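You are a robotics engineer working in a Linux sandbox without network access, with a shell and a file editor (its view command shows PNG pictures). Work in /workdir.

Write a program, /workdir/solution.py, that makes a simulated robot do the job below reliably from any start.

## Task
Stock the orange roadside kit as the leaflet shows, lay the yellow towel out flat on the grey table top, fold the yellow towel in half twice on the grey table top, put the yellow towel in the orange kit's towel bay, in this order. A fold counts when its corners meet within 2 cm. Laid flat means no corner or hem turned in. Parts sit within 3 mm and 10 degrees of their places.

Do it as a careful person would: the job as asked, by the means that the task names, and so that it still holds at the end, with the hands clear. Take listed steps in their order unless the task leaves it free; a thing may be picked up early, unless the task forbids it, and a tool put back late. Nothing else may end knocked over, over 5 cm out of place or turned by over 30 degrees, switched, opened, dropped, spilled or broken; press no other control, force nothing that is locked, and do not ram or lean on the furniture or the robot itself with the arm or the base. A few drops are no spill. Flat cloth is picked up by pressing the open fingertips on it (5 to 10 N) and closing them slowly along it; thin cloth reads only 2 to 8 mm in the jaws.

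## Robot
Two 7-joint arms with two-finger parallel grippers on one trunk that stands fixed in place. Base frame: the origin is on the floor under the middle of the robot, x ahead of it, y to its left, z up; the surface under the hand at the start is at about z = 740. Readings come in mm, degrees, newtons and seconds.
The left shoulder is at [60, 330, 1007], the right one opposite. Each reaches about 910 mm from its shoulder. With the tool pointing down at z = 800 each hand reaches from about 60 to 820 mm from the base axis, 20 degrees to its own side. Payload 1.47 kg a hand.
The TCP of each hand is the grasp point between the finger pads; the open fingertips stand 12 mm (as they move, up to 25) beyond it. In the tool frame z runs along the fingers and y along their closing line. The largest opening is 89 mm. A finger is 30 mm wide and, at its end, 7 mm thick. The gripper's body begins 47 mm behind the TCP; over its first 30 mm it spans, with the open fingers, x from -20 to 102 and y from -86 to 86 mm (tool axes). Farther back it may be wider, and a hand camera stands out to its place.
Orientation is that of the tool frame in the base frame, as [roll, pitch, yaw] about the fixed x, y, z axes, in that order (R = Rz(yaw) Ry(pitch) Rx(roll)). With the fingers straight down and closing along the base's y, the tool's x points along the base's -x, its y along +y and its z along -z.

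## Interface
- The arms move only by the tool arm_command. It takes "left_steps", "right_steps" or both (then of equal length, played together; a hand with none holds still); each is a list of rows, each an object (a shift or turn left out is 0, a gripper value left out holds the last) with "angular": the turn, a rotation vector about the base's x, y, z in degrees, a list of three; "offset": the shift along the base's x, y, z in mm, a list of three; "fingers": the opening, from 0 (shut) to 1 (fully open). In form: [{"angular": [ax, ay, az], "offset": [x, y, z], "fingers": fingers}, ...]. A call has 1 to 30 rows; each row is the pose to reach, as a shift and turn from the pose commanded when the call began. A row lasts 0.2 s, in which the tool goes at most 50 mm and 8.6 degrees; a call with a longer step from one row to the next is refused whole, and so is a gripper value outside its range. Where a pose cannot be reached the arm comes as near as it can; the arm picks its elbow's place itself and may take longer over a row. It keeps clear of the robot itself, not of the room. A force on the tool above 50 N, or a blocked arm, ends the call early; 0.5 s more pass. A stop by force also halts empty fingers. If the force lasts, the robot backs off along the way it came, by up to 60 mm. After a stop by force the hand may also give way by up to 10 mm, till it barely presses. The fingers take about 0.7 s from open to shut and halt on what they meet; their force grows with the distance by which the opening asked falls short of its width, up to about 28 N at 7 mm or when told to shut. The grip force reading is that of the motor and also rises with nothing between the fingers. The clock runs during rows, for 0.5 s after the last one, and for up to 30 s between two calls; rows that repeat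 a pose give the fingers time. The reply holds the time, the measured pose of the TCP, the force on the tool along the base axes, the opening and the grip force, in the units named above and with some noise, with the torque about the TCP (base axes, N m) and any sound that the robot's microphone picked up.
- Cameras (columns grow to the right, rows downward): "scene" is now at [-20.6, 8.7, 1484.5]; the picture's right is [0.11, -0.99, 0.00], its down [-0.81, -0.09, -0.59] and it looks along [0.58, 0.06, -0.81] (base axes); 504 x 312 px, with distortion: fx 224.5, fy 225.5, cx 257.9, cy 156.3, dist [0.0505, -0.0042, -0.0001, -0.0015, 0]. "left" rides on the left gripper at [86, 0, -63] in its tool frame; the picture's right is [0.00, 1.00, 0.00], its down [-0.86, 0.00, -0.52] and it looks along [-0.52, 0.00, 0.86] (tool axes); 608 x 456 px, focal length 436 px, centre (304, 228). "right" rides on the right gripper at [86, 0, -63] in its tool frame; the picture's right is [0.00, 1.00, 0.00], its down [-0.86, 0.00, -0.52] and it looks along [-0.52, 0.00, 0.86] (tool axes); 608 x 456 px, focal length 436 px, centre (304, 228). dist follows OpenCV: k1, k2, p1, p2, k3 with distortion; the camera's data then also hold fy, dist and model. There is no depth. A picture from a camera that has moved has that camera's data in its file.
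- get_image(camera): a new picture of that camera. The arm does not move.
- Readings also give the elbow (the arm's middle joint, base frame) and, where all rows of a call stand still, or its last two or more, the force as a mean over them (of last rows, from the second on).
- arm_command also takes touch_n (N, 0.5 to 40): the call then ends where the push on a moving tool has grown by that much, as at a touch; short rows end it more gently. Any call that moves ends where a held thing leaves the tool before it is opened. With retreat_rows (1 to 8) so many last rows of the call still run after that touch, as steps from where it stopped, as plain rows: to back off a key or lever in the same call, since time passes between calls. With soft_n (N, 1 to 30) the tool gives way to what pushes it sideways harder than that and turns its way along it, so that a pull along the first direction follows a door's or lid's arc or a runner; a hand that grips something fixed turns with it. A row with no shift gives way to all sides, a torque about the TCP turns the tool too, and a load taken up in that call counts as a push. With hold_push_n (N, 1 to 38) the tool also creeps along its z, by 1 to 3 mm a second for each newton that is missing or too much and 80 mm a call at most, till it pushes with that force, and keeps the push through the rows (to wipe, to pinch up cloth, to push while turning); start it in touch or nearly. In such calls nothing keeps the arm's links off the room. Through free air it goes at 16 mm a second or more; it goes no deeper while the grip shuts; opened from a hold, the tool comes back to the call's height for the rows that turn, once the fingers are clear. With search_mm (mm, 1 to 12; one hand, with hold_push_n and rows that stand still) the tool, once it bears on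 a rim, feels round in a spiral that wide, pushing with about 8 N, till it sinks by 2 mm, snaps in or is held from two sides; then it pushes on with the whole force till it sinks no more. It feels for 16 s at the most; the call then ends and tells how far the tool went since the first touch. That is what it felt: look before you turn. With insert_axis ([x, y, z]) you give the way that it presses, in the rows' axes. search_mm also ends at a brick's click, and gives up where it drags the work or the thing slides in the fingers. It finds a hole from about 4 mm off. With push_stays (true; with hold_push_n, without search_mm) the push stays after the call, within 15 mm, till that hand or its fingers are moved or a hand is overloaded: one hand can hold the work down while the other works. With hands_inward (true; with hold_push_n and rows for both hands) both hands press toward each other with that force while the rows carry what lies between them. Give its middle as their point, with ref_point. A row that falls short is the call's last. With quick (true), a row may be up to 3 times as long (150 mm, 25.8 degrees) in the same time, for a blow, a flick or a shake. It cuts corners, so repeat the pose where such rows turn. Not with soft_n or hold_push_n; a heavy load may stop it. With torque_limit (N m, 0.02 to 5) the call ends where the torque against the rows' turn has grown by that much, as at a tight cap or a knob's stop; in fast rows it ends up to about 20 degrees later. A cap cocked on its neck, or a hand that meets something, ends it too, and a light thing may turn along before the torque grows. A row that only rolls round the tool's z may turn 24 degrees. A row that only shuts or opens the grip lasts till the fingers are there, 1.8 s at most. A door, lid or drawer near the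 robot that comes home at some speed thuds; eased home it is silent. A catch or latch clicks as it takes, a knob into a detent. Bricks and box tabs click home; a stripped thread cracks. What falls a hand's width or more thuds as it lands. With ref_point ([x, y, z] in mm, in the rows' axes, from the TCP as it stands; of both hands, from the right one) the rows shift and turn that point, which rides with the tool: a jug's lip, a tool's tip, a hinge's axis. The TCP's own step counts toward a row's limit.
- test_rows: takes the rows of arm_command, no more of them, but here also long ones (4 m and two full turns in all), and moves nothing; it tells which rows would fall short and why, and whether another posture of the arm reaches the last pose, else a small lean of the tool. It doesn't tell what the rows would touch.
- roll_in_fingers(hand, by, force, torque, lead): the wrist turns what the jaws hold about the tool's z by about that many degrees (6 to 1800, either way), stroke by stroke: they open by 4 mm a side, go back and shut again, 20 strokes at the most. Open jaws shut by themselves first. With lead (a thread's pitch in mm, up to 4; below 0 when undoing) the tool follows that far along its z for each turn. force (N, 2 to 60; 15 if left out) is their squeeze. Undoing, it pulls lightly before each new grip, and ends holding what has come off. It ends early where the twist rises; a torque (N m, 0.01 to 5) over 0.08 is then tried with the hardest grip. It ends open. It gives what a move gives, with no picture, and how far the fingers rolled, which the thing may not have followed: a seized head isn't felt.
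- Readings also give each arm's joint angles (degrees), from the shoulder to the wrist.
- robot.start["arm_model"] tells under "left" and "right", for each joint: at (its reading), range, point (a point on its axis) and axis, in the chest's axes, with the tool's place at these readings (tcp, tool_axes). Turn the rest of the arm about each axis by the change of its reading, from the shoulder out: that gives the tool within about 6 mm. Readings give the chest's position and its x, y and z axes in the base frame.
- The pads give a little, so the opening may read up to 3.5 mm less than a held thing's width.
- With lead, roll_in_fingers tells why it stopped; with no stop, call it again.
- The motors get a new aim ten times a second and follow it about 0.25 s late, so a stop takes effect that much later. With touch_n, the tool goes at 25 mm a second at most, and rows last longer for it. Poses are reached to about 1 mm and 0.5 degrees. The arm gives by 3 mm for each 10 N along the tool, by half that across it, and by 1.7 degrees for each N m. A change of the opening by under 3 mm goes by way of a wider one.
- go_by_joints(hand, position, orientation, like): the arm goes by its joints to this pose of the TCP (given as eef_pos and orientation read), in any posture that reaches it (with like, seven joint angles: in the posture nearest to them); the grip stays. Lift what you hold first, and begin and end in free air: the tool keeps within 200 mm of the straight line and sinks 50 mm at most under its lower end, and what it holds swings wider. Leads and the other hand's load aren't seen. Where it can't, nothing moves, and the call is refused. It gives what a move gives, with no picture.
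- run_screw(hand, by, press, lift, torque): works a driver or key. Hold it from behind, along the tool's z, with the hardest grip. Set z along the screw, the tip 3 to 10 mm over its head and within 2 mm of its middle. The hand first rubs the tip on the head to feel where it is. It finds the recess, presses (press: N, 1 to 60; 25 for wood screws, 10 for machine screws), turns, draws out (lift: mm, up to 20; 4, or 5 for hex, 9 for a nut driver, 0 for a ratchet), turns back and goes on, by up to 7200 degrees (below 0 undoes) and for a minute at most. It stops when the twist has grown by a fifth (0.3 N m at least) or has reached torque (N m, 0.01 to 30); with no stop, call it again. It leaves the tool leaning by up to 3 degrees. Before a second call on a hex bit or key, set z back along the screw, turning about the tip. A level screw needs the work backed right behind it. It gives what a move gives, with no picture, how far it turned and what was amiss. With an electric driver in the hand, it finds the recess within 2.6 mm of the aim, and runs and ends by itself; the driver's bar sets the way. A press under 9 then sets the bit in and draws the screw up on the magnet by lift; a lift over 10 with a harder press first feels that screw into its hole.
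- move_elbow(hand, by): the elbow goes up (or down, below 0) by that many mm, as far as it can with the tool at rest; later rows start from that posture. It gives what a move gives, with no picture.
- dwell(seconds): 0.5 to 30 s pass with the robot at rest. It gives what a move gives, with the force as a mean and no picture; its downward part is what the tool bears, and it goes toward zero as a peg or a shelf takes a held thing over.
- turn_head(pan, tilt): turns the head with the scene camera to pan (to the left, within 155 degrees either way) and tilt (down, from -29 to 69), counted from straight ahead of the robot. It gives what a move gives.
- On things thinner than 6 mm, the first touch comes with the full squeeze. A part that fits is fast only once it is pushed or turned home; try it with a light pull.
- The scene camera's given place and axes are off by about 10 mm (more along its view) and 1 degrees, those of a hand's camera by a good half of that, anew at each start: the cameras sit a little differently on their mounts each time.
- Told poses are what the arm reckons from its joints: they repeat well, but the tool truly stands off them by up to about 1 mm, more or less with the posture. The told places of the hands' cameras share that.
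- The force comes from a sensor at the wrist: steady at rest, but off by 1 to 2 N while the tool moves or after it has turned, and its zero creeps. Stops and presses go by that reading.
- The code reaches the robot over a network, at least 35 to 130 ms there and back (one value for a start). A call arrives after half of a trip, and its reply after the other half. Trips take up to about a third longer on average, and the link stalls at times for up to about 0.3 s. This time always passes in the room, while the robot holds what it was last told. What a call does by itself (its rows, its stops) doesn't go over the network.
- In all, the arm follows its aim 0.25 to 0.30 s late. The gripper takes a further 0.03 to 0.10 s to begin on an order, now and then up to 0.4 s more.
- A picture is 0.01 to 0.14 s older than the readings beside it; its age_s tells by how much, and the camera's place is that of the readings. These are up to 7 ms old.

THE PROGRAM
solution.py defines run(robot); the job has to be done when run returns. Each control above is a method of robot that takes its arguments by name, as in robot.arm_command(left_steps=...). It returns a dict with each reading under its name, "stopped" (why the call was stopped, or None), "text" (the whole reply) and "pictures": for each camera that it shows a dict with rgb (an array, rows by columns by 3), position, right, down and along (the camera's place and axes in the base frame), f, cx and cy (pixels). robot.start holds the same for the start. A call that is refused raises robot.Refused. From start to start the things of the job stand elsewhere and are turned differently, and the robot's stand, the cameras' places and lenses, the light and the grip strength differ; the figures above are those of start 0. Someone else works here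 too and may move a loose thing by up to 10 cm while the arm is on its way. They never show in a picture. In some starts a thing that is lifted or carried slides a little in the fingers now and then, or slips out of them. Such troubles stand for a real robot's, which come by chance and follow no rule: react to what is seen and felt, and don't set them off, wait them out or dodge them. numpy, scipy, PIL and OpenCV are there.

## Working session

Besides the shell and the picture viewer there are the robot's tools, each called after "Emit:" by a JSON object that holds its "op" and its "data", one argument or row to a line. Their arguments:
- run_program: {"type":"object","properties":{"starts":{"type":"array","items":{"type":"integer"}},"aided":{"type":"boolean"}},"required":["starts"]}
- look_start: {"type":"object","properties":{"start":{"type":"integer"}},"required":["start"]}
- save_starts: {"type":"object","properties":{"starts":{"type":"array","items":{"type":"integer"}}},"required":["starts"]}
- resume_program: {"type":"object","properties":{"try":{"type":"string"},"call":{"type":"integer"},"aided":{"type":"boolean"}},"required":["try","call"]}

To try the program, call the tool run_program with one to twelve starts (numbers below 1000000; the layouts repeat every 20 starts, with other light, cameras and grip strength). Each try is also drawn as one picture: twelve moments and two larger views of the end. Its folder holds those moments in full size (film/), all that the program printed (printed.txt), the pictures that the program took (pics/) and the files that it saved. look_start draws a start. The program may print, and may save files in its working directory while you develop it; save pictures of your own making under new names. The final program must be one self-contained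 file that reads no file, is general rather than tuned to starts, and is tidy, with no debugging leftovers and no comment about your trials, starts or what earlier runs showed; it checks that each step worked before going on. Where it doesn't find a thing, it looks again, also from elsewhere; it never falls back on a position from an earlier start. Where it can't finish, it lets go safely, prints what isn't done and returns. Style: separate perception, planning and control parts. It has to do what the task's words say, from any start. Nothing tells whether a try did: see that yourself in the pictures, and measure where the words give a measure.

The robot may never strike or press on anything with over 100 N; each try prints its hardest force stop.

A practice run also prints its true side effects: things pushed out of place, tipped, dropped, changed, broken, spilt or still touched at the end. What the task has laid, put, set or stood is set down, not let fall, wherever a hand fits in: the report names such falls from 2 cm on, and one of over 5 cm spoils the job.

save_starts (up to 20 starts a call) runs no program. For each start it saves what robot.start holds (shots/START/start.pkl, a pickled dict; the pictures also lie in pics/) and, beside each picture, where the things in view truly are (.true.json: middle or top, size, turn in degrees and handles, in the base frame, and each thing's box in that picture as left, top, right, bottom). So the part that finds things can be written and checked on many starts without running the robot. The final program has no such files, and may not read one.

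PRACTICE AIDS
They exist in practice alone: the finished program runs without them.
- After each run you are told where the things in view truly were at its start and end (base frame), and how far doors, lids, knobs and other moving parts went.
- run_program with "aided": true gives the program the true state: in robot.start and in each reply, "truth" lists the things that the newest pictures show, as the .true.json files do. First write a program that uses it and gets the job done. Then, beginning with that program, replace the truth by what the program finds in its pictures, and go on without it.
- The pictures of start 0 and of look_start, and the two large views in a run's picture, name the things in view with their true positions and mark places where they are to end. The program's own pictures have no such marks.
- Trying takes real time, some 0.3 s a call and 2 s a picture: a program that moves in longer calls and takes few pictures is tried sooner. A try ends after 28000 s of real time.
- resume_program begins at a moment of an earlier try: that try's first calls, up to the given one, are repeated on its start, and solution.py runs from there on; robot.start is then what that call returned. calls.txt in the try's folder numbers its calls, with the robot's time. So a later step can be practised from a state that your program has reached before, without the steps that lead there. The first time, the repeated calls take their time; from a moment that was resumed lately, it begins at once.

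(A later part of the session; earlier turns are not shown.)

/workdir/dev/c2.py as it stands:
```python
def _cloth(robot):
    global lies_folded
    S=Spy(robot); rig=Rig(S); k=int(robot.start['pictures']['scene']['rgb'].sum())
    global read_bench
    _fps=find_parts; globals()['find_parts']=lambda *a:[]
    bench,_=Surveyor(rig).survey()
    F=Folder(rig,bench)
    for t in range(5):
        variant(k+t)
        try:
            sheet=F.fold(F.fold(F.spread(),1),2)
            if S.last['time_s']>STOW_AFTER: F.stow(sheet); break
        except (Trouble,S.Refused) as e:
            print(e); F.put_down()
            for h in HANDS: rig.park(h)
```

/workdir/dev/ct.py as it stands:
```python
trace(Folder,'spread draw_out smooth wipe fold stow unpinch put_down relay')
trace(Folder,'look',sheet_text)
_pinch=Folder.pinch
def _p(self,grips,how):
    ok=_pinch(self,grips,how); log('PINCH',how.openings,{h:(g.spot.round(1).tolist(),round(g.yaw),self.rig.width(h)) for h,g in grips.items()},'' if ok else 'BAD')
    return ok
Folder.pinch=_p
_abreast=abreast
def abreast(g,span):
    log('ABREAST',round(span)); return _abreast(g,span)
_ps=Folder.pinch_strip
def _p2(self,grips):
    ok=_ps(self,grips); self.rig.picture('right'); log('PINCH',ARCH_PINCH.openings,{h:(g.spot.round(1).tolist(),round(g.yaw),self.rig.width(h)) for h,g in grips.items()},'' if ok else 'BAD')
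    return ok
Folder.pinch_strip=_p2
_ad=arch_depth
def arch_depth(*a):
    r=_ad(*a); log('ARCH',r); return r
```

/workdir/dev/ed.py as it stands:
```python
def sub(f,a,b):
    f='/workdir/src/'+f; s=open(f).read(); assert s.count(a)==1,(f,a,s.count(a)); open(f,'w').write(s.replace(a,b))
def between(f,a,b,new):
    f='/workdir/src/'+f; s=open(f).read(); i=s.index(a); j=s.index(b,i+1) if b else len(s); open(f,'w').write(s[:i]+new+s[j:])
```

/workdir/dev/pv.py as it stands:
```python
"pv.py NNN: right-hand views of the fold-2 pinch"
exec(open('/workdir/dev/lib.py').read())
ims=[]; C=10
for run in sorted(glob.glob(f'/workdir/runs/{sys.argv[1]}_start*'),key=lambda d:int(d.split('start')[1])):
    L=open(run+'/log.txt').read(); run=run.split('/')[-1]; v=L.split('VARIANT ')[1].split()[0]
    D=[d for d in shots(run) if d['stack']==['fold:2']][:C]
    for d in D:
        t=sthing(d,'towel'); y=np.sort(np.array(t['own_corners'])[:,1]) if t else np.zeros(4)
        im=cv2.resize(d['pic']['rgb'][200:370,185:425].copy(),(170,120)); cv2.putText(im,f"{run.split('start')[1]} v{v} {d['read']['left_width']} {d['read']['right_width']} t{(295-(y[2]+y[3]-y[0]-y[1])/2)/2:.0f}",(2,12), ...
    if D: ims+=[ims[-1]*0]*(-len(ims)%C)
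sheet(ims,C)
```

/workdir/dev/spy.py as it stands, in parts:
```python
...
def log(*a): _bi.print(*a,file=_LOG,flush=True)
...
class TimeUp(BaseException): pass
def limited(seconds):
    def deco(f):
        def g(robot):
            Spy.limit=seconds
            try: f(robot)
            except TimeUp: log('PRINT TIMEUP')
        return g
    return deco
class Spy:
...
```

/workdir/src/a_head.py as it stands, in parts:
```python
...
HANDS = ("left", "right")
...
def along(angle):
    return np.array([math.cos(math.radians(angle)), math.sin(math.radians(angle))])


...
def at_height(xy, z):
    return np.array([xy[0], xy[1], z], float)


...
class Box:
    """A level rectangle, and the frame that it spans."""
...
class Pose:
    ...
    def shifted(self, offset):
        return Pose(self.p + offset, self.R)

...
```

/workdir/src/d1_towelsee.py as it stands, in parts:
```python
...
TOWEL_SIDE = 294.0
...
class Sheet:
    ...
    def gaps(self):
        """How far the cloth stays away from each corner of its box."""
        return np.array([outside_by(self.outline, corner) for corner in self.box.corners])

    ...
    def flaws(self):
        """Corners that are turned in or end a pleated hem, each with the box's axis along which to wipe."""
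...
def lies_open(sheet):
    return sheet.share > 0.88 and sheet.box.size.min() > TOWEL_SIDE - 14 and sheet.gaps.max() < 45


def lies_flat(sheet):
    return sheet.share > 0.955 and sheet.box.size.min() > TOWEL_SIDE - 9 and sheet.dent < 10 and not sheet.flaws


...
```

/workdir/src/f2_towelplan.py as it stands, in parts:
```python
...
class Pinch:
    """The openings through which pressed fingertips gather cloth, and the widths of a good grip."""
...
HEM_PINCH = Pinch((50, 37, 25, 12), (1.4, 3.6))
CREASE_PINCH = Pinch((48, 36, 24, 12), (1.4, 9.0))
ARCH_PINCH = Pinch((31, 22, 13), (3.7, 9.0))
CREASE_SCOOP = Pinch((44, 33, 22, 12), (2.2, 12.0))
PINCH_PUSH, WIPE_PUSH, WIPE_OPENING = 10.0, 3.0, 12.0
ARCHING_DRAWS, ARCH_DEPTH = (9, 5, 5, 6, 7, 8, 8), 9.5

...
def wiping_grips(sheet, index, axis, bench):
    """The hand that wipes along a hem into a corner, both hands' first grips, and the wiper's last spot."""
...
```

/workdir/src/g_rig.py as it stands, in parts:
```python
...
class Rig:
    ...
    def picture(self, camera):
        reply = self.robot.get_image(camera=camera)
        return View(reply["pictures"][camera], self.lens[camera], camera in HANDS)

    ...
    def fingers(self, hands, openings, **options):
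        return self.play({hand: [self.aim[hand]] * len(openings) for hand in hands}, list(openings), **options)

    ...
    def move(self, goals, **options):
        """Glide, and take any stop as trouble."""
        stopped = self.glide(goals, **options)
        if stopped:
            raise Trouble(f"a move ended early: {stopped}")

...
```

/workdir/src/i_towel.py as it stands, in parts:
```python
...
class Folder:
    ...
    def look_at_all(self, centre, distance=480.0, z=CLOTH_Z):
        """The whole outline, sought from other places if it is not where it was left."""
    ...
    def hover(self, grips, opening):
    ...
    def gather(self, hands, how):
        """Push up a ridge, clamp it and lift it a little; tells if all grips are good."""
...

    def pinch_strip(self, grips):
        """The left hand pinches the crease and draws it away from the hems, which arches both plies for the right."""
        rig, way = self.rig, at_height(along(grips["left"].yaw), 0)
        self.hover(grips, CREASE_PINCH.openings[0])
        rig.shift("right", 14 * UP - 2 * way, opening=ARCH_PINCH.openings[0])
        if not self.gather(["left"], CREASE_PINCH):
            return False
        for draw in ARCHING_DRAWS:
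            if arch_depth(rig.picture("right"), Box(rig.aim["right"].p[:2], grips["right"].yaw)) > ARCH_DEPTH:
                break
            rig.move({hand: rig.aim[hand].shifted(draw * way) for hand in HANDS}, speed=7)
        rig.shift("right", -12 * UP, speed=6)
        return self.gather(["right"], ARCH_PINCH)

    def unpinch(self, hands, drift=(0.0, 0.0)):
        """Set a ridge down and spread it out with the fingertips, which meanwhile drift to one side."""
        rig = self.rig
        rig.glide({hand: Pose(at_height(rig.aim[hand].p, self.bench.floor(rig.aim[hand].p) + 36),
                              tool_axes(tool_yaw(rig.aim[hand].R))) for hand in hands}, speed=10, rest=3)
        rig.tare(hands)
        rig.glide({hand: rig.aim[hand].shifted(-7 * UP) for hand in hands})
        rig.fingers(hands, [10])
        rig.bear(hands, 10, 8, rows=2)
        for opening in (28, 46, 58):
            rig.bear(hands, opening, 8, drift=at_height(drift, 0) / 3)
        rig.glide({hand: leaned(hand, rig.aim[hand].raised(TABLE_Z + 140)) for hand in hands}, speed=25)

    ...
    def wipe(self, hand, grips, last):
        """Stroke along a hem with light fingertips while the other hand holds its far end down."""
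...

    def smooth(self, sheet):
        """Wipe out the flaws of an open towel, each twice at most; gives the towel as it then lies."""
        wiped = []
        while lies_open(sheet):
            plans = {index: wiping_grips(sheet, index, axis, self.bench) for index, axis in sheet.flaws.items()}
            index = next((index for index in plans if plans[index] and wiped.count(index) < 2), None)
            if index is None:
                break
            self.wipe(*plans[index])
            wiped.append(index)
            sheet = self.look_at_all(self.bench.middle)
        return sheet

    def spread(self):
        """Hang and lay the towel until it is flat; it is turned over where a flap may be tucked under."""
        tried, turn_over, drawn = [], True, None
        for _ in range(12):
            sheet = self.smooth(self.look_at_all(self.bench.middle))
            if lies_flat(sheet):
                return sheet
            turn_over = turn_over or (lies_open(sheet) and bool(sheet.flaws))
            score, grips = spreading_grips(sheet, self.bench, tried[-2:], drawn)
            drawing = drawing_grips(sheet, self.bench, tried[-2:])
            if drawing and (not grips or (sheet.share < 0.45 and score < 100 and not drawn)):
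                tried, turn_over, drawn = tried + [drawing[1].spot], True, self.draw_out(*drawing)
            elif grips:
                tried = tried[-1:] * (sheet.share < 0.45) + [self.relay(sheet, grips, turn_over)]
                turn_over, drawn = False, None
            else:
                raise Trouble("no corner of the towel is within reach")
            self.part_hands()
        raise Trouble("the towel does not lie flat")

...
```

View /tmp/m.png

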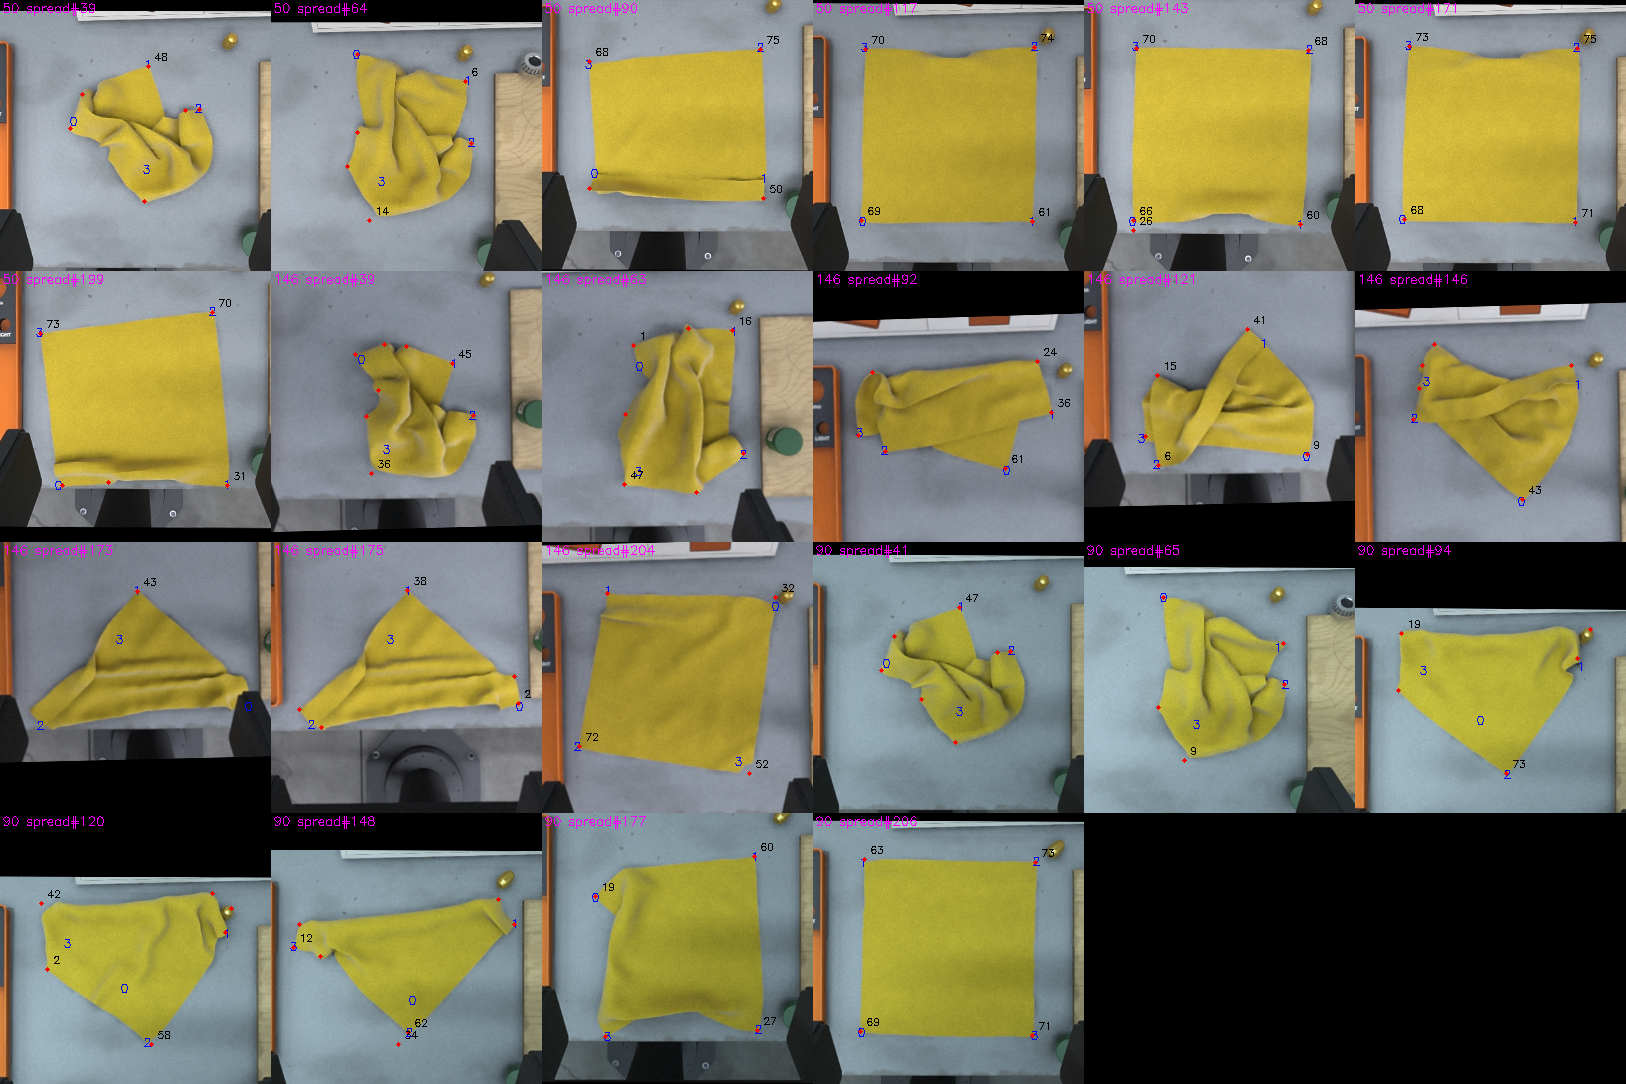

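```bash
cd /workdir
python3 - <<'E'
exec(open('/workdir/dev/ed.py').read())
between('i_towel.py','    def pinch_strip(self, grips):','    def unpinch(','''    def pinch_strip(self, grips):
        """The left hand pinches the crease and draws it on, which arches both plies between the right fingertips."""
        rig, way = self.rig, at_height(along(grips["left"].yaw), 0)
        self.hover(grips, CREASE_PINCH.openings[0])
        rig.fingers(["right"], ARCH_PINCH.openings[:1])
        if not self.gather(["left"], CREASE_PINCH):
            return False
        for draw in ARCHING_DRAWS:
            rig.move({hand: rig.aim[hand].shifted(draw * way) for hand in HANDS}, speed=7)
            if arch_depth(rig.picture("right"), Box(rig.aim["right"].p[:2], grips["right"].yaw)) > ARCH_DEPTH:
                break
        return self.gather(["right"], ARCH_PINCH)

''')
sub('f2_towelplan.py','ARCH_PINCH = Pinch((31, 22, 13), (3.7, 9.0))','ARCH_PINCH = Pinch((33, 23, 13), (3.7, 9.0))')
sub('f2_towelplan.py','CREASE_PINCH = Pinch((48, 36, 24, 12), (1.4, 9.0))','CREASE_PINCH = Pinch((48, 36, 24, 12), (2.5, 9.0))')
sub('f2_towelplan.py','(9, 5, 5, 6, 7, 8, 8), 9.5','(12, 4, 5), 6.2')
sub('i_towel.py','turn_over = turn_over or (lies_open(sheet) and bool(sheet.flaws))','turn_over = turn_over or lies_open(sheet)')
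sub('d1_towelsee.py','sheet.box.size.min() > TOWEL_SIDE - 9 and sheet.dent < 10','sheet.box.size.min() > TOWEL_SIDE - 10 and sheet.dent < 13')
between('i_towel.py','    def smooth(self, sheet):','    def spread(','''    def smooth(self, sheet):
        """Wipe out the flaws of an open towel for as long as that helps; gives the towel as it then lies."""
        wiped = np.full(4, math.inf)
        while lies_open(sheet):
            plans = {index: wiping_grips(sheet, index, axis, self.bench) for index, axis in sheet.flaws.items()}
            index = next((index for index in plans if plans[index] and sheet.gaps[index] < wiped[index] - 5), None)
            if index is None:
                break
            wiped[index] = sheet.gaps[index]
            self.wipe(*plans[index])
            sheet = self.look_at_all(self.bench.middle)
        return sheet

''')
E
cat > /tmp/e.py <<'E'
STOW_AFTER=999
def variant(k):
    if Spy.me.n>60: raise TimeUp()
    log('VARIANT',0)
run=limited(350)(_cloth)
E
sh dev/mk.sh dev/ct.py dev/c2.py /tmp/e.py
```

```text
(no output)
```

Emit:
{"op": "run_program", "data": {
  "starts": [6,26,46,66,86,106,126,186,10,30,50,110],
  "aided": true
}}

```text
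start 6: the program ran to its end; ended at 278 s after 166 calls; force stops 0; side effects: none; picture: runs/058_start6/film.png
truly, at the start (base frame, mm): green grease pot middle [456.0, -196.0, 767.0], turned 120.0 degrees; red tape roll middle [792.0, -237.0, 749.0], turned 77.0 degrees; spare wheel bearing middle [727.0, -320.0, 750.0], turned -34.0 degrees; yellow paste bottle middle [445.0, -412.0, 774.0], turned 178.0 degrees; gold wheel nut middle [516.0, -391.0, 755.0], turned 69.0 degrees; gold wheel nut middle [371.0, -321.0, 764.0], turned -61.0 degrees; gold wheel nut middle [675.0, -130.0, 755.0], turned 51.0 degrees; blue penlight middle [690.0, -398.0, 778.0], turned 30.0 degrees; yellow towel middle [468.0, 3.0, 755.0], its own corners [[546.0, 80.0, 741.0], [539.0, -78.0, 741.0], [451.0, -109.0, 741.0], [393.0, 37.0, 742.0]], 37% lying open; grey table top top [670.0, 45.0, 740.0], turned -90.0 degrees; orange kit's towel bay top [457.0, 355.0, 744.0], turned -90.0 degrees; orange kit tray middle [522.0, 355.0, 750.0], turned -90.0 degrees; roadside kit leaflet middle [841.0, 95.0, 873.0], turned -89.0 degrees
truly, at the end (base frame, mm): green grease pot middle [456.0, -196.0, 767.0], turned 120.0 degrees; red tape roll middle [792.0, -237.0, 749.0], turned 77.0 degrees; spare wheel bearing middle [727.0, -320.0, 750.0], turned -34.0 degrees; yellow paste bottle middle [445.0, -412.0, 774.0], turned 178.0 degrees; gold wheel nut middle [516.0, -391.0, 755.0], turned 69.0 degrees; gold wheel nut middle [371.0, -321.0, 764.0], turned -61.0 degrees; gold wheel nut middle [675.0, -130.0, 755.0], turned 51.0 degrees; blue penlight middle [690.0, -398.0, 778.0], turned 30.0 degrees; yellow towel middle [426.0, 7.0, 744.0], its own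 corners [[358.0, -66.0, 742.0], [356.0, -57.0, 741.0], [359.0, -60.0, 746.0], [361.0, -67.0, 744.0]], 26% lying open; orange kit's towel bay top [457.0, 355.0, 744.0], turned -90.0 degrees; spares board middle [510.0, -255.0, 744.0], turned -90.0 degrees

start 26: the program ran to its end; ended at 271 s after 165 calls; force stops 0; side effects: none; picture: runs/058_start26/film.png
truly, at the start (base frame, mm): green grease pot middle [456.0, -196.0, 767.0], turned 120.0 degrees; red tape roll middle [792.0, -237.0, 749.0], turned 77.0 degrees; spare wheel bearing middle [727.0, -320.0, 750.0], turned -34.0 degrees; yellow paste bottle middle [445.0, -412.0, 774.0], turned 178.0 degrees; gold wheel nut middle [516.0, -391.0, 755.0], turned 69.0 degrees; gold wheel nut middle [371.0, -321.0, 764.0], turned -61.0 degrees; gold wheel nut middle [675.0, -130.0, 755.0], turned 51.0 degrees; blue penlight middle [690.0, -398.0, 778.0], turned 30.0 degrees; yellow towel middle [468.0, 3.0, 755.0], its own corners [[546.0, 80.0, 741.0], [539.0, -78.0, 741.0], [451.0, -109.0, 741.0], [393.0, 37.0, 742.0]], 37% lying open; grey table top top [670.0, 45.0, 740.0], turned -90.0 degrees; orange kit's towel bay top [457.0, 355.0, 744.0], turned -90.0 degrees; spares board middle [510.0, -255.0, 744.0], turned -90.0 degrees; orange kit tray middle [522.0, 355.0, 750.0], turned -90.0 degrees
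truly, at the end (base frame, mm): green grease pot middle [456.0, -196.0, 767.0], turned 120.0 degrees; red tape roll middle [792.0, -237.0, 749.0], turned 77.0 degrees; spare wheel bearing middle [727.0, -320.0, 750.0], turned -34.0 degrees; yellow paste bottle middle [445.0, -412.0, 774.0], turned 178.0 degrees; gold wheel nut middle [516.0, -391.0, 755.0], turned 69.0 degrees; gold wheel nut middle [371.0, -321.0, 764.0], turned -61.0 degrees; gold wheel nut middle [675.0, -130.0, 755.0], turned 51.0 degrees; blue penlight middle [690.0, -398.0, 778.0], turned 30.0 degrees; yellow towel middle [431.0, 8.0, 744.0], its own corners [[365.0, -67.0, 741.0], [362.0, -57.0, 741.0], [367.0, -65.0, 745.0], [366.0, -68.0, 742.0]], 27% lying open; orange kit's towel bay top [457.0, 355.0, 744.0], turned -90.0 degrees; spares board middle [510.0, -255.0, 744.0], turned -90.0 degrees

start 46: the program ran to its end; ended at 352 s after 201 calls; force stops 0; side effects: none; picture: runs/058_start46/film.png
truly, at the start (base frame, mm): green grease pot middle [456.0, -196.0, 767.0], turned 120.0 degrees; red tape roll middle [792.0, -237.0, 749.0], turned 77.0 degrees; spare wheel bearing middle [727.0, -320.0, 750.0], turned -34.0 degrees; yellow paste bottle middle [445.0, -412.0, 774.0], turned 178.0 degrees; gold wheel nut middle [516.0, -391.0, 755.0], turned 69.0 degrees; gold wheel nut middle [371.0, -321.0, 764.0], turned -61.0 degrees; gold wheel nut middle [675.0, -130.0, 755.0], turned 51.0 degrees; blue penlight middle [690.0, -398.0, 778.0], turned 30.0 degrees; yellow towel middle [468.0, 3.0, 755.0], its own corners [[546.0, 80.0, 741.0], [539.0, -78.0, 741.0], [451.0, -109.0, 741.0], [393.0, 37.0, 742.0]], 37% lying open; grey table top top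 [670.0, 45.0, 740.0], turned -90.0 degrees; orange kit's towel bay top [457.0, 355.0, 744.0], turned -90.0 degrees; spares board middle [510.0, -255.0, 744.0], turned -90.0 degrees; orange kit tray middle [522.0, 355.0, 750.0], turned -90.0 degrees
truly, at the end (base frame, mm): green grease pot middle [456.0, -196.0, 767.0], turned 120.0 degrees; red tape roll middle [792.0, -237.0, 749.0], turned 77.0 degrees; spare wheel bearing middle [727.0, -320.0, 750.0], turned -34.0 degrees; yellow paste bottle middle [445.0, -412.0, 774.0], turned 178.0 degrees; gold wheel nut middle [516.0, -391.0, 755.0], turned 69.0 degrees; gold wheel nut middle [371.0, -321.0, 764.0], turned -61.0 degrees; gold wheel nut middle [675.0, -130.0, 755.0], turned 51.0 degrees; blue penlight middle [690.0, -398.0, 778.0], turned 30.0 degrees; yellow towel middle [528.0, 40.0, 741.0], its own corners [[385.0, 187.0, 741.0], [673.0, 184.0, 742.0], [677.0, -108.0, 741.0], [386.0, -105.0, 741.0]], 99% lying open; grey table top top [670.0, 45.0, 740.0], turned -90.0 degrees; orange kit's towel bay top [457.0, 355.0, 744.0], turned -90.0 degrees; spares board middle [510.0, -255.0, 744.0], turned -90.0 degrees; orange kit tray middle [522.0, 355.0, 750.0], turned -90.0 degrees; roadside kit leaflet middle [841.0, 95.0, 873.0], turned -89.0 degrees

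start 66: the program ran to its end; ended at 279 s after 169 calls; force stops 0; side effects: none; picture: runs/058_start66/film.png
truly, at the start (base frame, mm): green grease pot middle [456.0, -196.0, 767.0], turned 120.0 degrees; red tape roll middle [792.0, -237.0, 749.0], turned 77.0 degrees; spare wheel bearing middle [727.0, -320.0, 750.0], turned -34.0 degrees; yellow paste bottle middle [445.0, -412.0, 774.0], turned 178.0 degrees; gold wheel nut middle [516.0, -391.0, 755.0], turned 69.0 degrees; gold wheel nut middle [371.0, -321.0, 764.0], turned -61.0 degrees; gold wheel nut middle [675.0, -130.0, 755.0], turned 51.0 degrees; blue penlight middle [690.0, -398.0, 778.0], turned 30.0 degrees; yellow towel middle [468.0, 3.0, 755.0], its own corners [[546.0, 80.0, 741.0], [539.0, -78.0, 741.0], [451.0, -109.0, 741.0], [393.0, 37.0, 742.0]], 37% lying open; grey table top top [670.0, 45.0, 740.0], turned -90.0 degrees; orange kit's towel bay top [457.0, 355.0, 744.0], turned -90.0 degrees; orange kit tray middle [522.0, 355.0, 750.0], turned -90.0 degrees
truly, at the end (base frame, mm): green grease pot middle [456.0, -196.0, 767.0], turned 120.0 degrees; red tape roll middle [792.0, -237.0, 749.0], turned 77.0 degrees; spare wheel bearing middle [727.0, -320.0, 750.0], turned -34.0 degrees; yellow paste bottle middle [445.0, -412.0, 774.0], turned 178.0 degrees; gold wheel nut middle [516.0, -391.0, 755.0], turned 69.0 degrees; gold wheel nut middle [371.0, -321.0, 764.0], turned -61.0 degrees; gold wheel nut middle [675.0, -130.0, 755.0], turned 51.0 degrees; blue penlight middle [690.0, -398.0, 778.0], turned 30.0 degrees; yellow towel middle [428.0, 4.0, 744.0], its own corners [[362.0, -71.0, 742.0], [363.0, -63.0, 741.0], [364.0, -67.0,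 746.0], [363.0, -72.0, 744.0]], 27% lying open; orange kit's towel bay top [457.0, 355.0, 744.0], turned -90.0 degrees; spares board middle [510.0, -255.0, 744.0], turned -90.0 degrees

start 86: the program ran to its end; ended at 286 s after 171 calls; force stops 0; side effects: none; picture: runs/058_start86/film.png
truly, at the start (base frame, mm): green grease pot middle [456.0, -196.0, 767.0], turned 120.0 degrees; red tape roll middle [792.0, -237.0, 749.0], turned 77.0 degrees; spare wheel bearing middle [727.0, -320.0, 750.0], turned -34.0 degrees; yellow paste bottle middle [445.0, -412.0, 774.0], turned 178.0 degrees; gold wheel nut middle [516.0, -391.0, 755.0], turned 69.0 degrees; gold wheel nut middle [371.0, -321.0, 764.0], turned -61.0 degrees; gold wheel nut middle [675.0, -130.0, 755.0], turned 51.0 degrees; blue penlight middle [690.0, -398.0, 778.0], turned 30.0 degrees; yellow towel middle [468.0, 3.0, 755.0], its own corners [[546.0, 80.0, 741.0], [539.0, -78.0, 741.0], [451.0, -109.0, 741.0], [393.0, 37.0, 742.0]], 37% lying open; grey table top top [670.0, 45.0, 740.0], turned -90.0 degrees; orange kit's towel bay top [457.0, 355.0, 744.0], turned -90.0 degrees; orange kit tray middle [522.0, 355.0, 750.0], turned -90.0 degrees; spares board middle [510.0, -255.0, 744.0], turned -90.0 degrees; roadside kit leaflet middle [841.0, 95.0, 873.0], turned -89.0 degrees
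truly, at the end (base frame, mm): green grease pot middle [456.0, -196.0, 767.0], turned 120.0 degrees; red tape roll middle [792.0, -237.0, 749.0], turned 77.0 degrees; spare wheel bearing middle [727.0, -320.0, 750.0], turned -34.0 degrees; yellow paste bottle middle [445.0, -412.0, 774.0], turned 178.0 degrees; gold wheel nut middle [516.0, -391.0, 755.0], turned 69.0 degrees; gold wheel nut middle [371.0, -321.0, 764.0], turned -61.0 degrees; gold wheel nut middle [675.0, -130.0, 755.0], turned 51.0 degrees; blue penlight middle [690.0, -398.0, 778.0], turned 30.0 degrees; yellow towel middle [428.0, 6.0, 744.0], its own corners [[364.0, -71.0, 742.0], [361.0, -58.0, 741.0], [365.0, -63.0, 746.0], [365.0, -71.0, 743.0]], 26% lying open; orange kit's towel bay top [457.0, 355.0, 744.0], turned -90.0 degrees; spares board middle [510.0, -255.0, 744.0], turned -90.0 degrees

start 106: the program ran to its end; ended at 350 s after 197 calls; force stops 0; side effects: none; picture: runs/058_start106/film.png
truly, at the start (base frame, mm): green grease pot middle [456.0, -196.0, 767.0], turned 120.0 degrees; red tape roll middle [792.0, -237.0, 749.0], turned 77.0 degrees; spare wheel bearing middle [727.0, -320.0, 750.0], turned -34.0 degrees; yellow paste bottle middle [445.0, -412.0, 774.0], turned 178.0 degrees; gold wheel nut middle [516.0, -391.0, 755.0], turned 69.0 degrees; gold wheel nut middle [371.0, -321.0, 764.0], turned -61.0 degrees; gold wheel nut middle [675.0, -130.0, 755.0], turned 51.0 degrees; blue penlight middle [690.0, -398.0, 778.0], turned 30.0 degrees; yellow towel middle [468.0, 3.0, 755.0], its own corners [[546.0, 80.0, 741.0], [539.0, -78.0, 741.0], [451.0, -109.0, 741.0], [393.0, 37.0, 742.0]], 37% lying open; grey table top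 top [670.0, 45.0, 740.0], turned -90.0 degrees; orange kit's towel bay top [457.0, 355.0, 744.0], turned -90.0 degrees; orange kit tray middle [522.0, 355.0, 750.0], turned -90.0 degrees; spares board middle [510.0, -255.0, 744.0], turned -90.0 degrees; roadside kit leaflet middle [841.0, 95.0, 873.0], turned -89.0 degrees
truly, at the end (base frame, mm): green grease pot middle [456.0, -196.0, 767.0], turned 120.0 degrees; spare wheel bearing middle [727.0, -320.0, 750.0], turned -34.0 degrees; yellow paste bottle middle [445.0, -412.0, 774.0], turned 178.0 degrees; gold wheel nut middle [516.0, -391.0, 755.0], turned 69.0 degrees; gold wheel nut middle [371.0, -321.0, 764.0], turned -61.0 degrees; gold wheel nut middle [675.0, -130.0, 755.0], turned 51.0 degrees; blue penlight middle [690.0, -398.0, 778.0], turned 30.0 degrees; yellow towel middle [495.0, 36.0, 742.0], its own corners [[430.0, -114.0, 741.0], [425.0, 180.0, 741.0], [424.0, 186.0, 743.0], [427.0, -112.0, 745.0]], 52% lying open; grey table top top [670.0, 45.0, 740.0], turned -90.0 degrees; orange kit's towel bay top [457.0, 355.0, 744.0], turned -90.0 degrees; spares board middle [510.0, -255.0, 744.0], turned -90.0 degrees; orange kit tray middle [522.0, 355.0, 750.0], turned -90.0 degrees; roadside kit leaflet middle [841.0, 95.0, 873.0], turned -89.0 degrees

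start 126: the program ran to its end; ended at 350 s after 218 calls; force stops 0; side effects: rk towel is still touched; picture: runs/058_start126/film.png
truly, at the start (base frame, mm): green grease pot middle [456.0, -196.0, 767.0], turned 120.0 degrees; red tape roll middle [792.0, -237.0, 749.0], turned 77.0 degrees; spare wheel bearing middle [727.0, -320.0, 750.0], turned -34.0 degrees; yellow paste bottle middle [445.0, -412.0, 774.0], turned 178.0 degrees; gold wheel nut middle [516.0, -391.0, 755.0], turned 69.0 degrees; gold wheel nut middle [371.0, -321.0, 764.0], turned -61.0 degrees; gold wheel nut middle [675.0, -130.0, 755.0], turned 51.0 degrees; blue penlight middle [690.0, -398.0, 778.0], turned 30.0 degrees; yellow towel middle [468.0, 3.0, 755.0], its own corners [[546.0, 80.0, 741.0], [539.0, -78.0, 741.0], [451.0, -109.0, 741.0], [393.0, 37.0, 742.0]], 37% lying open; grey table top top [670.0, 45.0, 740.0], turned -90.0 degrees; orange kit's towel bay top [457.0, 355.0, 744.0], turned -90.0 degrees; spares board middle [510.0, -255.0, 744.0], turned -90.0 degrees; orange kit tray middle [522.0, 355.0, 750.0], turned -90.0 degrees
truly, at the end (base frame, mm): green grease pot middle [456.0, -196.0, 767.0], turned 120.0 degrees; yellow paste bottle middle [445.0, -412.0, 774.0], turned 178.0 degrees; gold wheel nut middle [516.0, -391.0, 755.0], turned 69.0 degrees; gold wheel nut middle [371.0, -321.0, 764.0], turned -61.0 degrees; gold wheel nut middle [675.0, -130.0, 755.0], turned 51.0 degrees; blue penlight middle [690.0, -398.0, 778.0], turned 30.0 degrees; yellow towel middle [525.0, 35.0, 743.0], its own corners [[470.0, 186.0, 741.0], [464.0, 172.0, 742.0], [459.0, -101.0, 743.0], [461.0, -108.0, 741.0]], 47% lying open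; grey table top top [670.0, 45.0, 740.0], turned -90.0 degrees; orange kit's towel bay top [457.0, 355.0, 744.0], turned -90.0 degrees; roadside kit leaflet middle [841.0, 95.0, 873.0], turned -89.0 degrees; spares board middle [510.0, -255.0, 744.0], turned -90.0 degrees; orange kit tray middle [522.0, 355.0, 750.0], turned -90.0 degrees

start 186: the program ran to its end; ended at 294 s after 168 calls; force stops 0; side effects: none; picture: runs/058_start186/film.png
truly, at the start (base frame, mm): green grease pot middle [456.0, -196.0, 767.0], turned 120.0 degrees; red tape roll middle [792.0, -237.0, 749.0], turned 77.0 degrees; spare wheel bearing middle [727.0, -320.0, 750.0], turned -34.0 degrees; yellow paste bottle middle [445.0, -412.0, 774.0], turned 178.0 degrees; gold wheel nut middle [516.0, -391.0, 755.0], turned 69.0 degrees; gold wheel nut middle [371.0, -321.0, 764.0], turned -61.0 degrees; gold wheel nut middle [675.0, -130.0, 755.0], turned 51.0 degrees; blue penlight middle [690.0, -398.0, 778.0], turned 30.0 degrees; yellow towel middle [468.0, 3.0, 755.0], its own corners [[546.0, 80.0, 741.0], [539.0, -78.0, 741.0], [451.0, -109.0, 741.0], [393.0, 37.0, 742.0]], 37% lying open; grey table top top [670.0, 45.0, 740.0], turned -90.0 degrees; orange kit's towel bay top [457.0, 355.0, 744.0], turned -90.0 degrees; orange kit tray middle [522.0, 355.0, 750.0], turned -90.0 degrees; spares board middle [510.0, -255.0, 744.0], turned -90.0 degrees; roadside kit leaflet middle [841.0, 95.0, 873.0], turned -89.0 degrees
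truly, at the end (base frame, mm): green grease pot middle [456.0, -196.0, 767.0], turned 120.0 degrees; red tape roll middle [792.0, -237.0, 749.0], turned 77.0 degrees; spare wheel bearing middle [727.0, -320.0, 750.0], turned -34.0 degrees; yellow paste bottle middle [445.0, -412.0, 774.0], turned 178.0 degrees; gold wheel nut middle [516.0, -391.0, 755.0], turned 69.0 degrees; gold wheel nut middle [371.0, -321.0, 764.0], turned -61.0 degrees; gold wheel nut middle [675.0, -130.0, 755.0], turned 51.0 degrees; blue penlight middle [690.0, -398.0, 778.0], turned 30.0 degrees; yellow towel middle [431.0, 6.0, 744.0], its own corners [[364.0, -70.0, 742.0], [364.0, -59.0, 741.0], [370.0, -68.0, 746.0], [367.0, -72.0, 743.0]], 26% lying open; orange kit's towel bay top [457.0, 355.0, 744.0], turned -90.0 degrees; spares board middle [510.0, -255.0, 744.0], turned -90.0 degrees

start 10: the program ran to its end; ended at 284 s after 174 calls; force stops 0; side effects: none; picture: runs/058_start10/film.png
truly, at the start (base frame, mm): green grease pot middle [312.0, -256.0, 764.0], turned -8.0 degrees; red tape roll middle [522.0, -519.0, 749.0], turned 96.0 degrees; spare wheel bearing middle [620.0, -326.0, 756.0], turned -131.0 degrees; yellow paste bottle middle [604.0, -496.0, 774.0], turned 63.0 degrees; gold wheel nut middle [419.0, -475.0, 755.0], turned -121.0 degrees; gold wheel nut middle [431.0, -364.0, 764.0], turned -80.0 degrees; gold wheel nut middle [641.0, -217.0, 755.0], turned -47.0 degrees; blue penlight middle [371.0, -519.0, 778.0], turned 18.0 degrees; yellow towel middle [486.0, -63.0, 754.0], its own corners [[509.0, 43.0, 741.0], [605.0, -84.0, 741.0], [531.0, -170.0, 741.0], [427.0, -82.0, 741.0]], 38% lying open; grey table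 top top [620.0, -55.0, 740.0], turned -90.0 degrees; orange kit's towel bay top [407.0, 255.0, 744.0], turned -90.0 degrees; spares board middle [460.0, -355.0, 744.0], turned -90.0 degrees; orange kit tray middle [472.0, 255.0, 750.0], turned -90.0 degrees; roadside kit leaflet middle [781.0, -172.0, 873.0], turned -89.0 degrees
truly, at the end (base frame, mm): green grease pot middle [312.0, -256.0, 764.0], turned -8.0 degrees; red tape roll middle [522.0, -519.0, 749.0], turned 96.0 degrees; spare wheel bearing middle [620.0, -326.0, 756.0], turned -131.0 degrees; yellow paste bottle middle [604.0, -496.0, 774.0], turned 63.0 degrees; gold wheel nut middle [419.0, -475.0, 755.0], turned -121.0 degrees; gold wheel nut middle [431.0, -364.0, 764.0], turned -80.0 degrees; gold wheel nut middle [641.0, -217.0, 755.0], turned -47.0 degrees; blue penlight middle [371.0, -519.0, 778.0], turned 18.0 degrees; yellow towel middle [385.0, -31.0, 744.0], its own corners [[326.0, -99.0, 741.0], [316.0, -102.0, 746.0], [316.0, -111.0, 744.0], [324.0, -107.0, 742.0]], 27% lying open; grey table top top [620.0, -55.0, 740.0], turned -90.0 degrees; orange kit's towel bay top [407.0, 255.0, 744.0], turned -90.0 degrees; spares board middle [460.0, -355.0, 744.0], turned -90.0 degrees; orange kit tray middle [472.0, 255.0, 750.0], turned -90.0 degrees

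start 30: the program ran to its end; ended at 299 s after 177 calls; force stops 0; side effects: none; picture: runs/058_start30/film.png
truly, at the start (base frame, mm): green grease pot middle [312.0, -256.0, 764.0], turned -8.0 degrees; red tape roll middle [522.0, -519.0, 749.0], turned 96.0 degrees; spare wheel bearing middle [620.0, -326.0, 756.0], turned -131.0 degrees; yellow paste bottle middle [604.0, -496.0, 774.0], turned 63.0 degrees; gold wheel nut middle [419.0, -475.0, 755.0], turned -121.0 degrees; gold wheel nut middle [431.0, -364.0, 764.0], turned -80.0 degrees; gold wheel nut middle [641.0, -217.0, 755.0], turned -47.0 degrees; blue penlight middle [371.0, -519.0, 778.0], turned 18.0 degrees; yellow towel middle [486.0, -63.0, 754.0], its own corners [[509.0, 43.0, 741.0], [605.0, -84.0, 741.0], [531.0, -170.0, 741.0], [427.0, -82.0, 741.0]], 38% lying open; grey table top top [620.0, -55.0, 740.0], turned -90.0 degrees; orange kit's towel bay top [407.0, 255.0, 744.0], turned -90.0 degrees; orange kit tray middle [472.0, 255.0, 750.0], turned -90.0 degrees; spares board middle [460.0, -355.0, 744.0], turned -90.0 degrees
truly, at the end (base frame, mm): green grease pot middle [312.0, -256.0, 764.0], turned -8.0 degrees; red tape roll middle [522.0, -519.0, 749.0], turned 96.0 degrees; spare wheel bearing middle [620.0, -326.0, 756.0], turned -131.0 degrees; yellow paste bottle middle [604.0, -496.0, 774.0], turned 63.0 degrees; gold wheel nut middle [419.0, -475.0, 755.0], turned -121.0 degrees; gold wheel nut middle [431.0, -364.0, 764.0], turned -80.0 degrees; gold wheel nut middle [641.0, -217.0, 755.0], turned -47.0 degrees; blue penlight middle [371.0, -519.0, 778.0], turned 18.0 degrees; yellow towel middle [461.0, -61.0, 742.0], its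 own corners [[384.0, 78.0, 741.0], [394.0, -204.0, 742.0], [395.0, -210.0, 741.0], [393.0, 84.0, 741.0]], 51% lying open; grey table top top [620.0, -55.0, 740.0], turned -90.0 degrees; orange kit's towel bay top [407.0, 255.0, 744.0], turned -90.0 degrees; spares board middle [460.0, -355.0, 744.0], turned -90.0 degrees; orange kit tray middle [472.0, 255.0, 750.0], turned -90.0 degrees

start 50: the program ran to its end; ended at 352 s after 208 calls; force stops 0; side effects: rk towel is still touched; picture: runs/058_start50/film.png
truly, at the start (base frame, mm): green grease pot middle [312.0, -256.0, 764.0], turned -8.0 degrees; red tape roll middle [522.0, -519.0, 749.0], turned 96.0 degrees; spare wheel bearing middle [620.0, -326.0, 756.0], turned -131.0 degrees; yellow paste bottle middle [604.0, -496.0, 774.0], turned 63.0 degrees; gold wheel nut middle [419.0, -475.0, 755.0], turned -121.0 degrees; gold wheel nut middle [431.0, -364.0, 764.0], turned -80.0 degrees; gold wheel nut middle [641.0, -217.0, 755.0], turned -47.0 degrees; blue penlight middle [371.0, -519.0, 778.0], turned 18.0 degrees; yellow towel middle [486.0, -63.0, 754.0], its own corners [[509.0, 43.0, 741.0], [605.0, -84.0, 741.0], [531.0, -170.0, 741.0], [427.0, -82.0, 741.0]], 38% lying open; grey table top top [620.0, -55.0, 740.0], turned -90.0 degrees; orange kit's towel bay top [407.0, 255.0, 744.0], turned -90.0 degrees; spares board middle [460.0, -355.0, 744.0], turned -90.0 degrees; roadside kit leaflet middle [781.0, -172.0, 873.0], turned -89.0 degrees; orange kit tray middle [472.0, 255.0, 750.0], turned -90.0 degrees
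truly, at the end (base frame, mm): green grease pot middle [312.0, -256.0, 764.0], turned -8.0 degrees; red tape roll middle [522.0, -519.0, 749.0], turned 96.0 degrees; spare wheel bearing middle [620.0, -326.0, 756.0], turned -131.0 degrees; yellow paste bottle middle [604.0, -496.0, 774.0], turned 63.0 degrees; gold wheel nut middle [419.0, -475.0, 755.0], turned -121.0 degrees; gold wheel nut middle [431.0, -364.0, 764.0], turned -80.0 degrees; gold wheel nut middle [641.0, -217.0, 755.0], turned -47.0 degrees; blue penlight middle [371.0, -519.0, 778.0], turned 18.0 degrees; yellow towel middle [486.0, -59.0, 742.0], its own corners [[351.0, 83.0, 741.0], [602.0, 95.0, 741.0], [618.0, -201.0, 741.0], [373.0, -213.0, 741.0]], 87% lying open; grey table top top [620.0, -55.0, 740.0], turned -90.0 degrees; orange kit's towel bay top [407.0, 255.0, 744.0], turned -90.0 degrees; spares board middle [460.0, -355.0, 744.0], turned -90.0 degrees; orange kit tray middle [472.0, 255.0, 750.0], turned -90.0 degrees; roadside kit leaflet middle [781.0, -172.0, 873.0], turned -89.0 degrees

start 110: the program ran to its end; ended at 295 s after 178 calls; force stops 0; side effects: none; picture: runs/058_start110/film.png
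truly, at the start (base frame, mm): green grease pot middle [312.0, -256.0, 764.0], turned -8.0 degrees; red tape roll middle [522.0, -519.0, 749.0], turned 96.0 degrees; spare wheel bearing middle [620.0, -326.0, 756.0], turned -131.0 degrees; yellow paste bottle middle [604.0, -496.0, 774.0], turned 63.0 degrees; gold wheel nut middle [419.0, -475.0, 755.0], turned -121.0 degrees; gold wheel nut middle [431.0, -364.0, 764.0], turned -80.0 degrees; gold wheel nut middle [641.0, -217.0, 755.0], turned -47.0 degrees; blue penlight middle [371.0, -519.0, 778.0], turned 18.0 degrees; yellow towel middle [486.0, -63.0, 754.0], its own corners [[509.0, 43.0, 741.0], [605.0, -84.0, 741.0], [531.0, -170.0, 741.0], [427.0, -82.0, 741.0]], 38% lying open; grey table top top [620.0, -55.0, 740.0], turned -90.0 degrees; orange kit's towel bay top [407.0, 255.0, 744.0], turned -90.0 degrees; orange kit tray middle [472.0, 255.0, 750.0], turned -90.0 degrees; spares board middle [460.0, -355.0, 744.0], turned -90.0 degrees; roadside kit leaflet middle [781.0, -172.0, 873.0], turned -89.0 degrees
truly, at the end (base frame, mm): green grease pot middle [312.0, -256.0, 764.0], turned -8.0 degrees; red tape roll middle [522.0, -519.0, 749.0], turned 96.0 degrees; spare wheel bearing middle [620.0, -326.0, 756.0], turned -131.0 degrees; yellow paste bottle middle [604.0, -496.0, 774.0], turned 63.0 degrees; gold wheel nut middle [419.0, -475.0, 755.0], turned -121.0 degrees; gold wheel nut middle [431.0, -364.0, 764.0], turned -80.0 degrees; gold wheel nut middle [641.0, -217.0, 755.0], turned -47.0 degrees; blue penlight middle [371.0, -519.0, 778.0], turned 18.0 degrees; yellow towel middle [379.0, -35.0, 744.0], its own corners [[312.0, -100.0, 741.0], [312.0, -105.0, 745.0], [310.0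, -110.0, 742.0], [317.0, -106.0, 741.0]], 27% lying open; orange kit's towel bay top [407.0, 255.0, 744.0], turned -90.0 degrees; spares board middle [460.0, -355.0, 744.0], turned -90.0 degrees
```

```bash
cd /workdir; python3 dev/cl.py 058; python3 dev/lp.py 058; for d in runs/058_start*; do echo $d $(grep ARCH $d/log.txt | awk '{print $2}'); done; python3 dev/pv.py 058
```

```text
6: V0 p52(r2.8) D p52(l2.4,r2.4) S240F p52(l2.4,r2.4) S257 FLAT@116 1.0 p50(l2.8,r2.8) F1 [-1,2][-2,-1] p33(l3.2,r6.8) F2 <12> dx5 dy10 dz5 [TIMEUP] 278.4s/1009
10: V0 p52(r3.3) D p52(l3.3,r3.0) S262F p52(l2.2,r2.2) S257 FLAT@120 1.0 p50(l3.0,r3.0) F1 [-1,5][-2,3] p33(l3.3,r6.3) F2 <16> dx10 dy12 dz5 [the corners of a fold do not meet] [TIMEUP] 284.2s/1001
26: V0 p52(r2.8) D p52(l2.8,r3.1) S249F p52(l2.4,r2.8) S256 FLAT@113 1.0 p50(l2.8,r2.8) F1 [-2,-1][0,-2] p33(l3.1,r7.7) F2 <12> dx5 dy11 dz4 [TIMEUP] 271.1s/1010
30: V0 p52(r2.9) STOP#59(stopped in row 3 (righ) D p52(l3.2,r2.3) S266F p52(l3.2,r2.9) S259 FLAT@119 1.0 p50(l2.3,r3.2) F1 [-2,7][1,8] p33(l4.3,r2.9)! [a pinch has rumpled the towel] [TIMEUP] 298.9s/1107
46: V0 p52(r2.9) D p52(l2.9,r2.9) S254F p52(l3.1,r3.1) S262 p52(l2.9,r2.4) S258 p52(l3.1,r2.9) S244 p52(l2.4,r2.9) S259 FLAT@200 0.99 [TIMEUP] 352.0s/1228
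50: V0 p52(r2.4) D p52(l2.8,r2.8) S248F p52(l2.4,r3.1) S257 p52(l2.4,r3.1) S252 p52(l2.8,r2.4) S256 W FLAT@194 0.99 [TIMEUP] 352.2s/1146
66: V0 p52(r3.2) D p52(l2.4,r2.4) S237F p52(l2.4,r2.4) S259 FLAT@116 1.0 p50(l2.9,r2.9) F1 [1,-1][0,-2] p33(l3.5,r7.7) F2 <9> dx2 dy9 dz5 [TIMEUP] 278.9s/1007
86: V0 p52(r2.7) D p52(l2.3,r2.3) S234F p52(l2.7,r3.0) S258 FLAT@118 1.0 p50(l2.7,r3.0) F1 [3,3][2,6] p33(l3.0,r7.6) F2 <14> dx4 dy13 dz5 [TIMEUP] 285.8s/994
106: V0 p52(r3.1) D p52(l4.8,r2.9) S245F p52(l1.9,r2.4) S301 p52(l3.6,r2.4) S240 p52(l3.1,r2.9) S261 FLAT@174 0.99 p50(l3.1,r3.1) F1 [-3,2][-1,6] [TIMEUP] 350.3s/1195
110: V0 p52(r2.8) STOP#60(stopped in row 3 (righ) D p52(l2.8,r2.8) S258F p52(l2.8,r2.4) S257 FLAT@117 1.0 p50(l2.8,r2.8) F1 [-2,4][-3,2] p33(l4.4,r4.8) F2 <10> dx7 dy10 dz4 [TIMEUP] 295.3s/1081
126: V0 p52(r2.9) D p52(l3.1,r2.9) S254F p52(l2.9,r2.3) S260 FLAT@119 1.0 p50(l2.3,r2.9) F1 [-2,-1][0,0] p33(l2.3,r32.8)! p33(l4.4,r3.1)! [TIMEUP] 350.4s/1177
186: V0 p52(r3.1) D p52(l2.7,r2.7) S251F p52(l2.7,r2.7) S257 FLAT@115 1.0 p50(l3.1,r3.1) F1 [-2,-2][-1,-1] p33(l3.1,r7.0) F2 <13> dx6 dy13 dz5 [TIMEUP] 294.1s/1061
058_6 l(144,-2.1) w3.2 r(19,-1.1) w6.8 top-bot(-1,+1) ztop 750.0 sz147.3 w1[2.8, 2.8] tk8
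      -> err 11
058_10 l(144,-0.8) w3.3 r(19,-0.9) w6.3 top-bot(-2,+4) ztop 745.0 sz147.2 w1[3.0, 3.0] tk9
      -> err 15
058_26 l(142,-0.0) w3.1 r(17,+0.0) w7.7 top-bot(-1,-1) ztop 748.0 sz147.5 w1[2.8, 2.8] tk9
      -> err 11
058_30 l(143,+2.2) w4.3 r(18,-1.2) w2.9 top-bot(-1,+7) ztop 765.0 sz145.7 w1[2.3, 3.2] tk7
      -> err 294
058_66 l(143,-1.3) w3.5 r(18,+0.6) w7.7 top-bot(+0,-2) ztop 748.0 sz146.8 w1[2.9, 2.9] tk8
      -> err 9
058_86 l(143,-3.0) w3.0 r(18,-2.7) w7.6 top-bot(-0,+2) ztop 753.0 sz147.6 w1[2.7, 3.0] tk9
      -> err 13
058_110 l(143,+1.7) w4.4 r(18,+0.5) w4.8 top-bot(-3,+3) ztop 750.0 sz146.5 w1[2.8, 2.8] tk6
      -> err 10
058_126 l(143,-0.8) w2.3 r(18,-0.7) w32.8 top-bot(-1,-0) ztop 746.0 sz147.6 w1[2.3, 2.9] tk1
058_126 l(140,+1.5) w4.4 r(15,+2.3) w3.1 top-bot(-2,-1) ztop 751.0 sz146. w1[2.3, 2.9] tk5
058_186 l(142,-0.1) w3.1 r(17,+0.4) w7.0 top-bot(-2,-1) ztop 748.0 sz147.6 w1[3.1, 3.1] tk10
      -> err 13
runs/058_start10 11.0
runs/058_start106
runs/058_start110 5.0 6.0 7.0
runs/058_start126 5.5 9.0
runs/058_start186 8.0
runs/058_start26 9.5
runs/058_start30 5.5 7.0
runs/058_start46
runs/058_start50
runs/058_start6 7.5
runs/058_start66 8.5
runs/058_start86 9.0
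```

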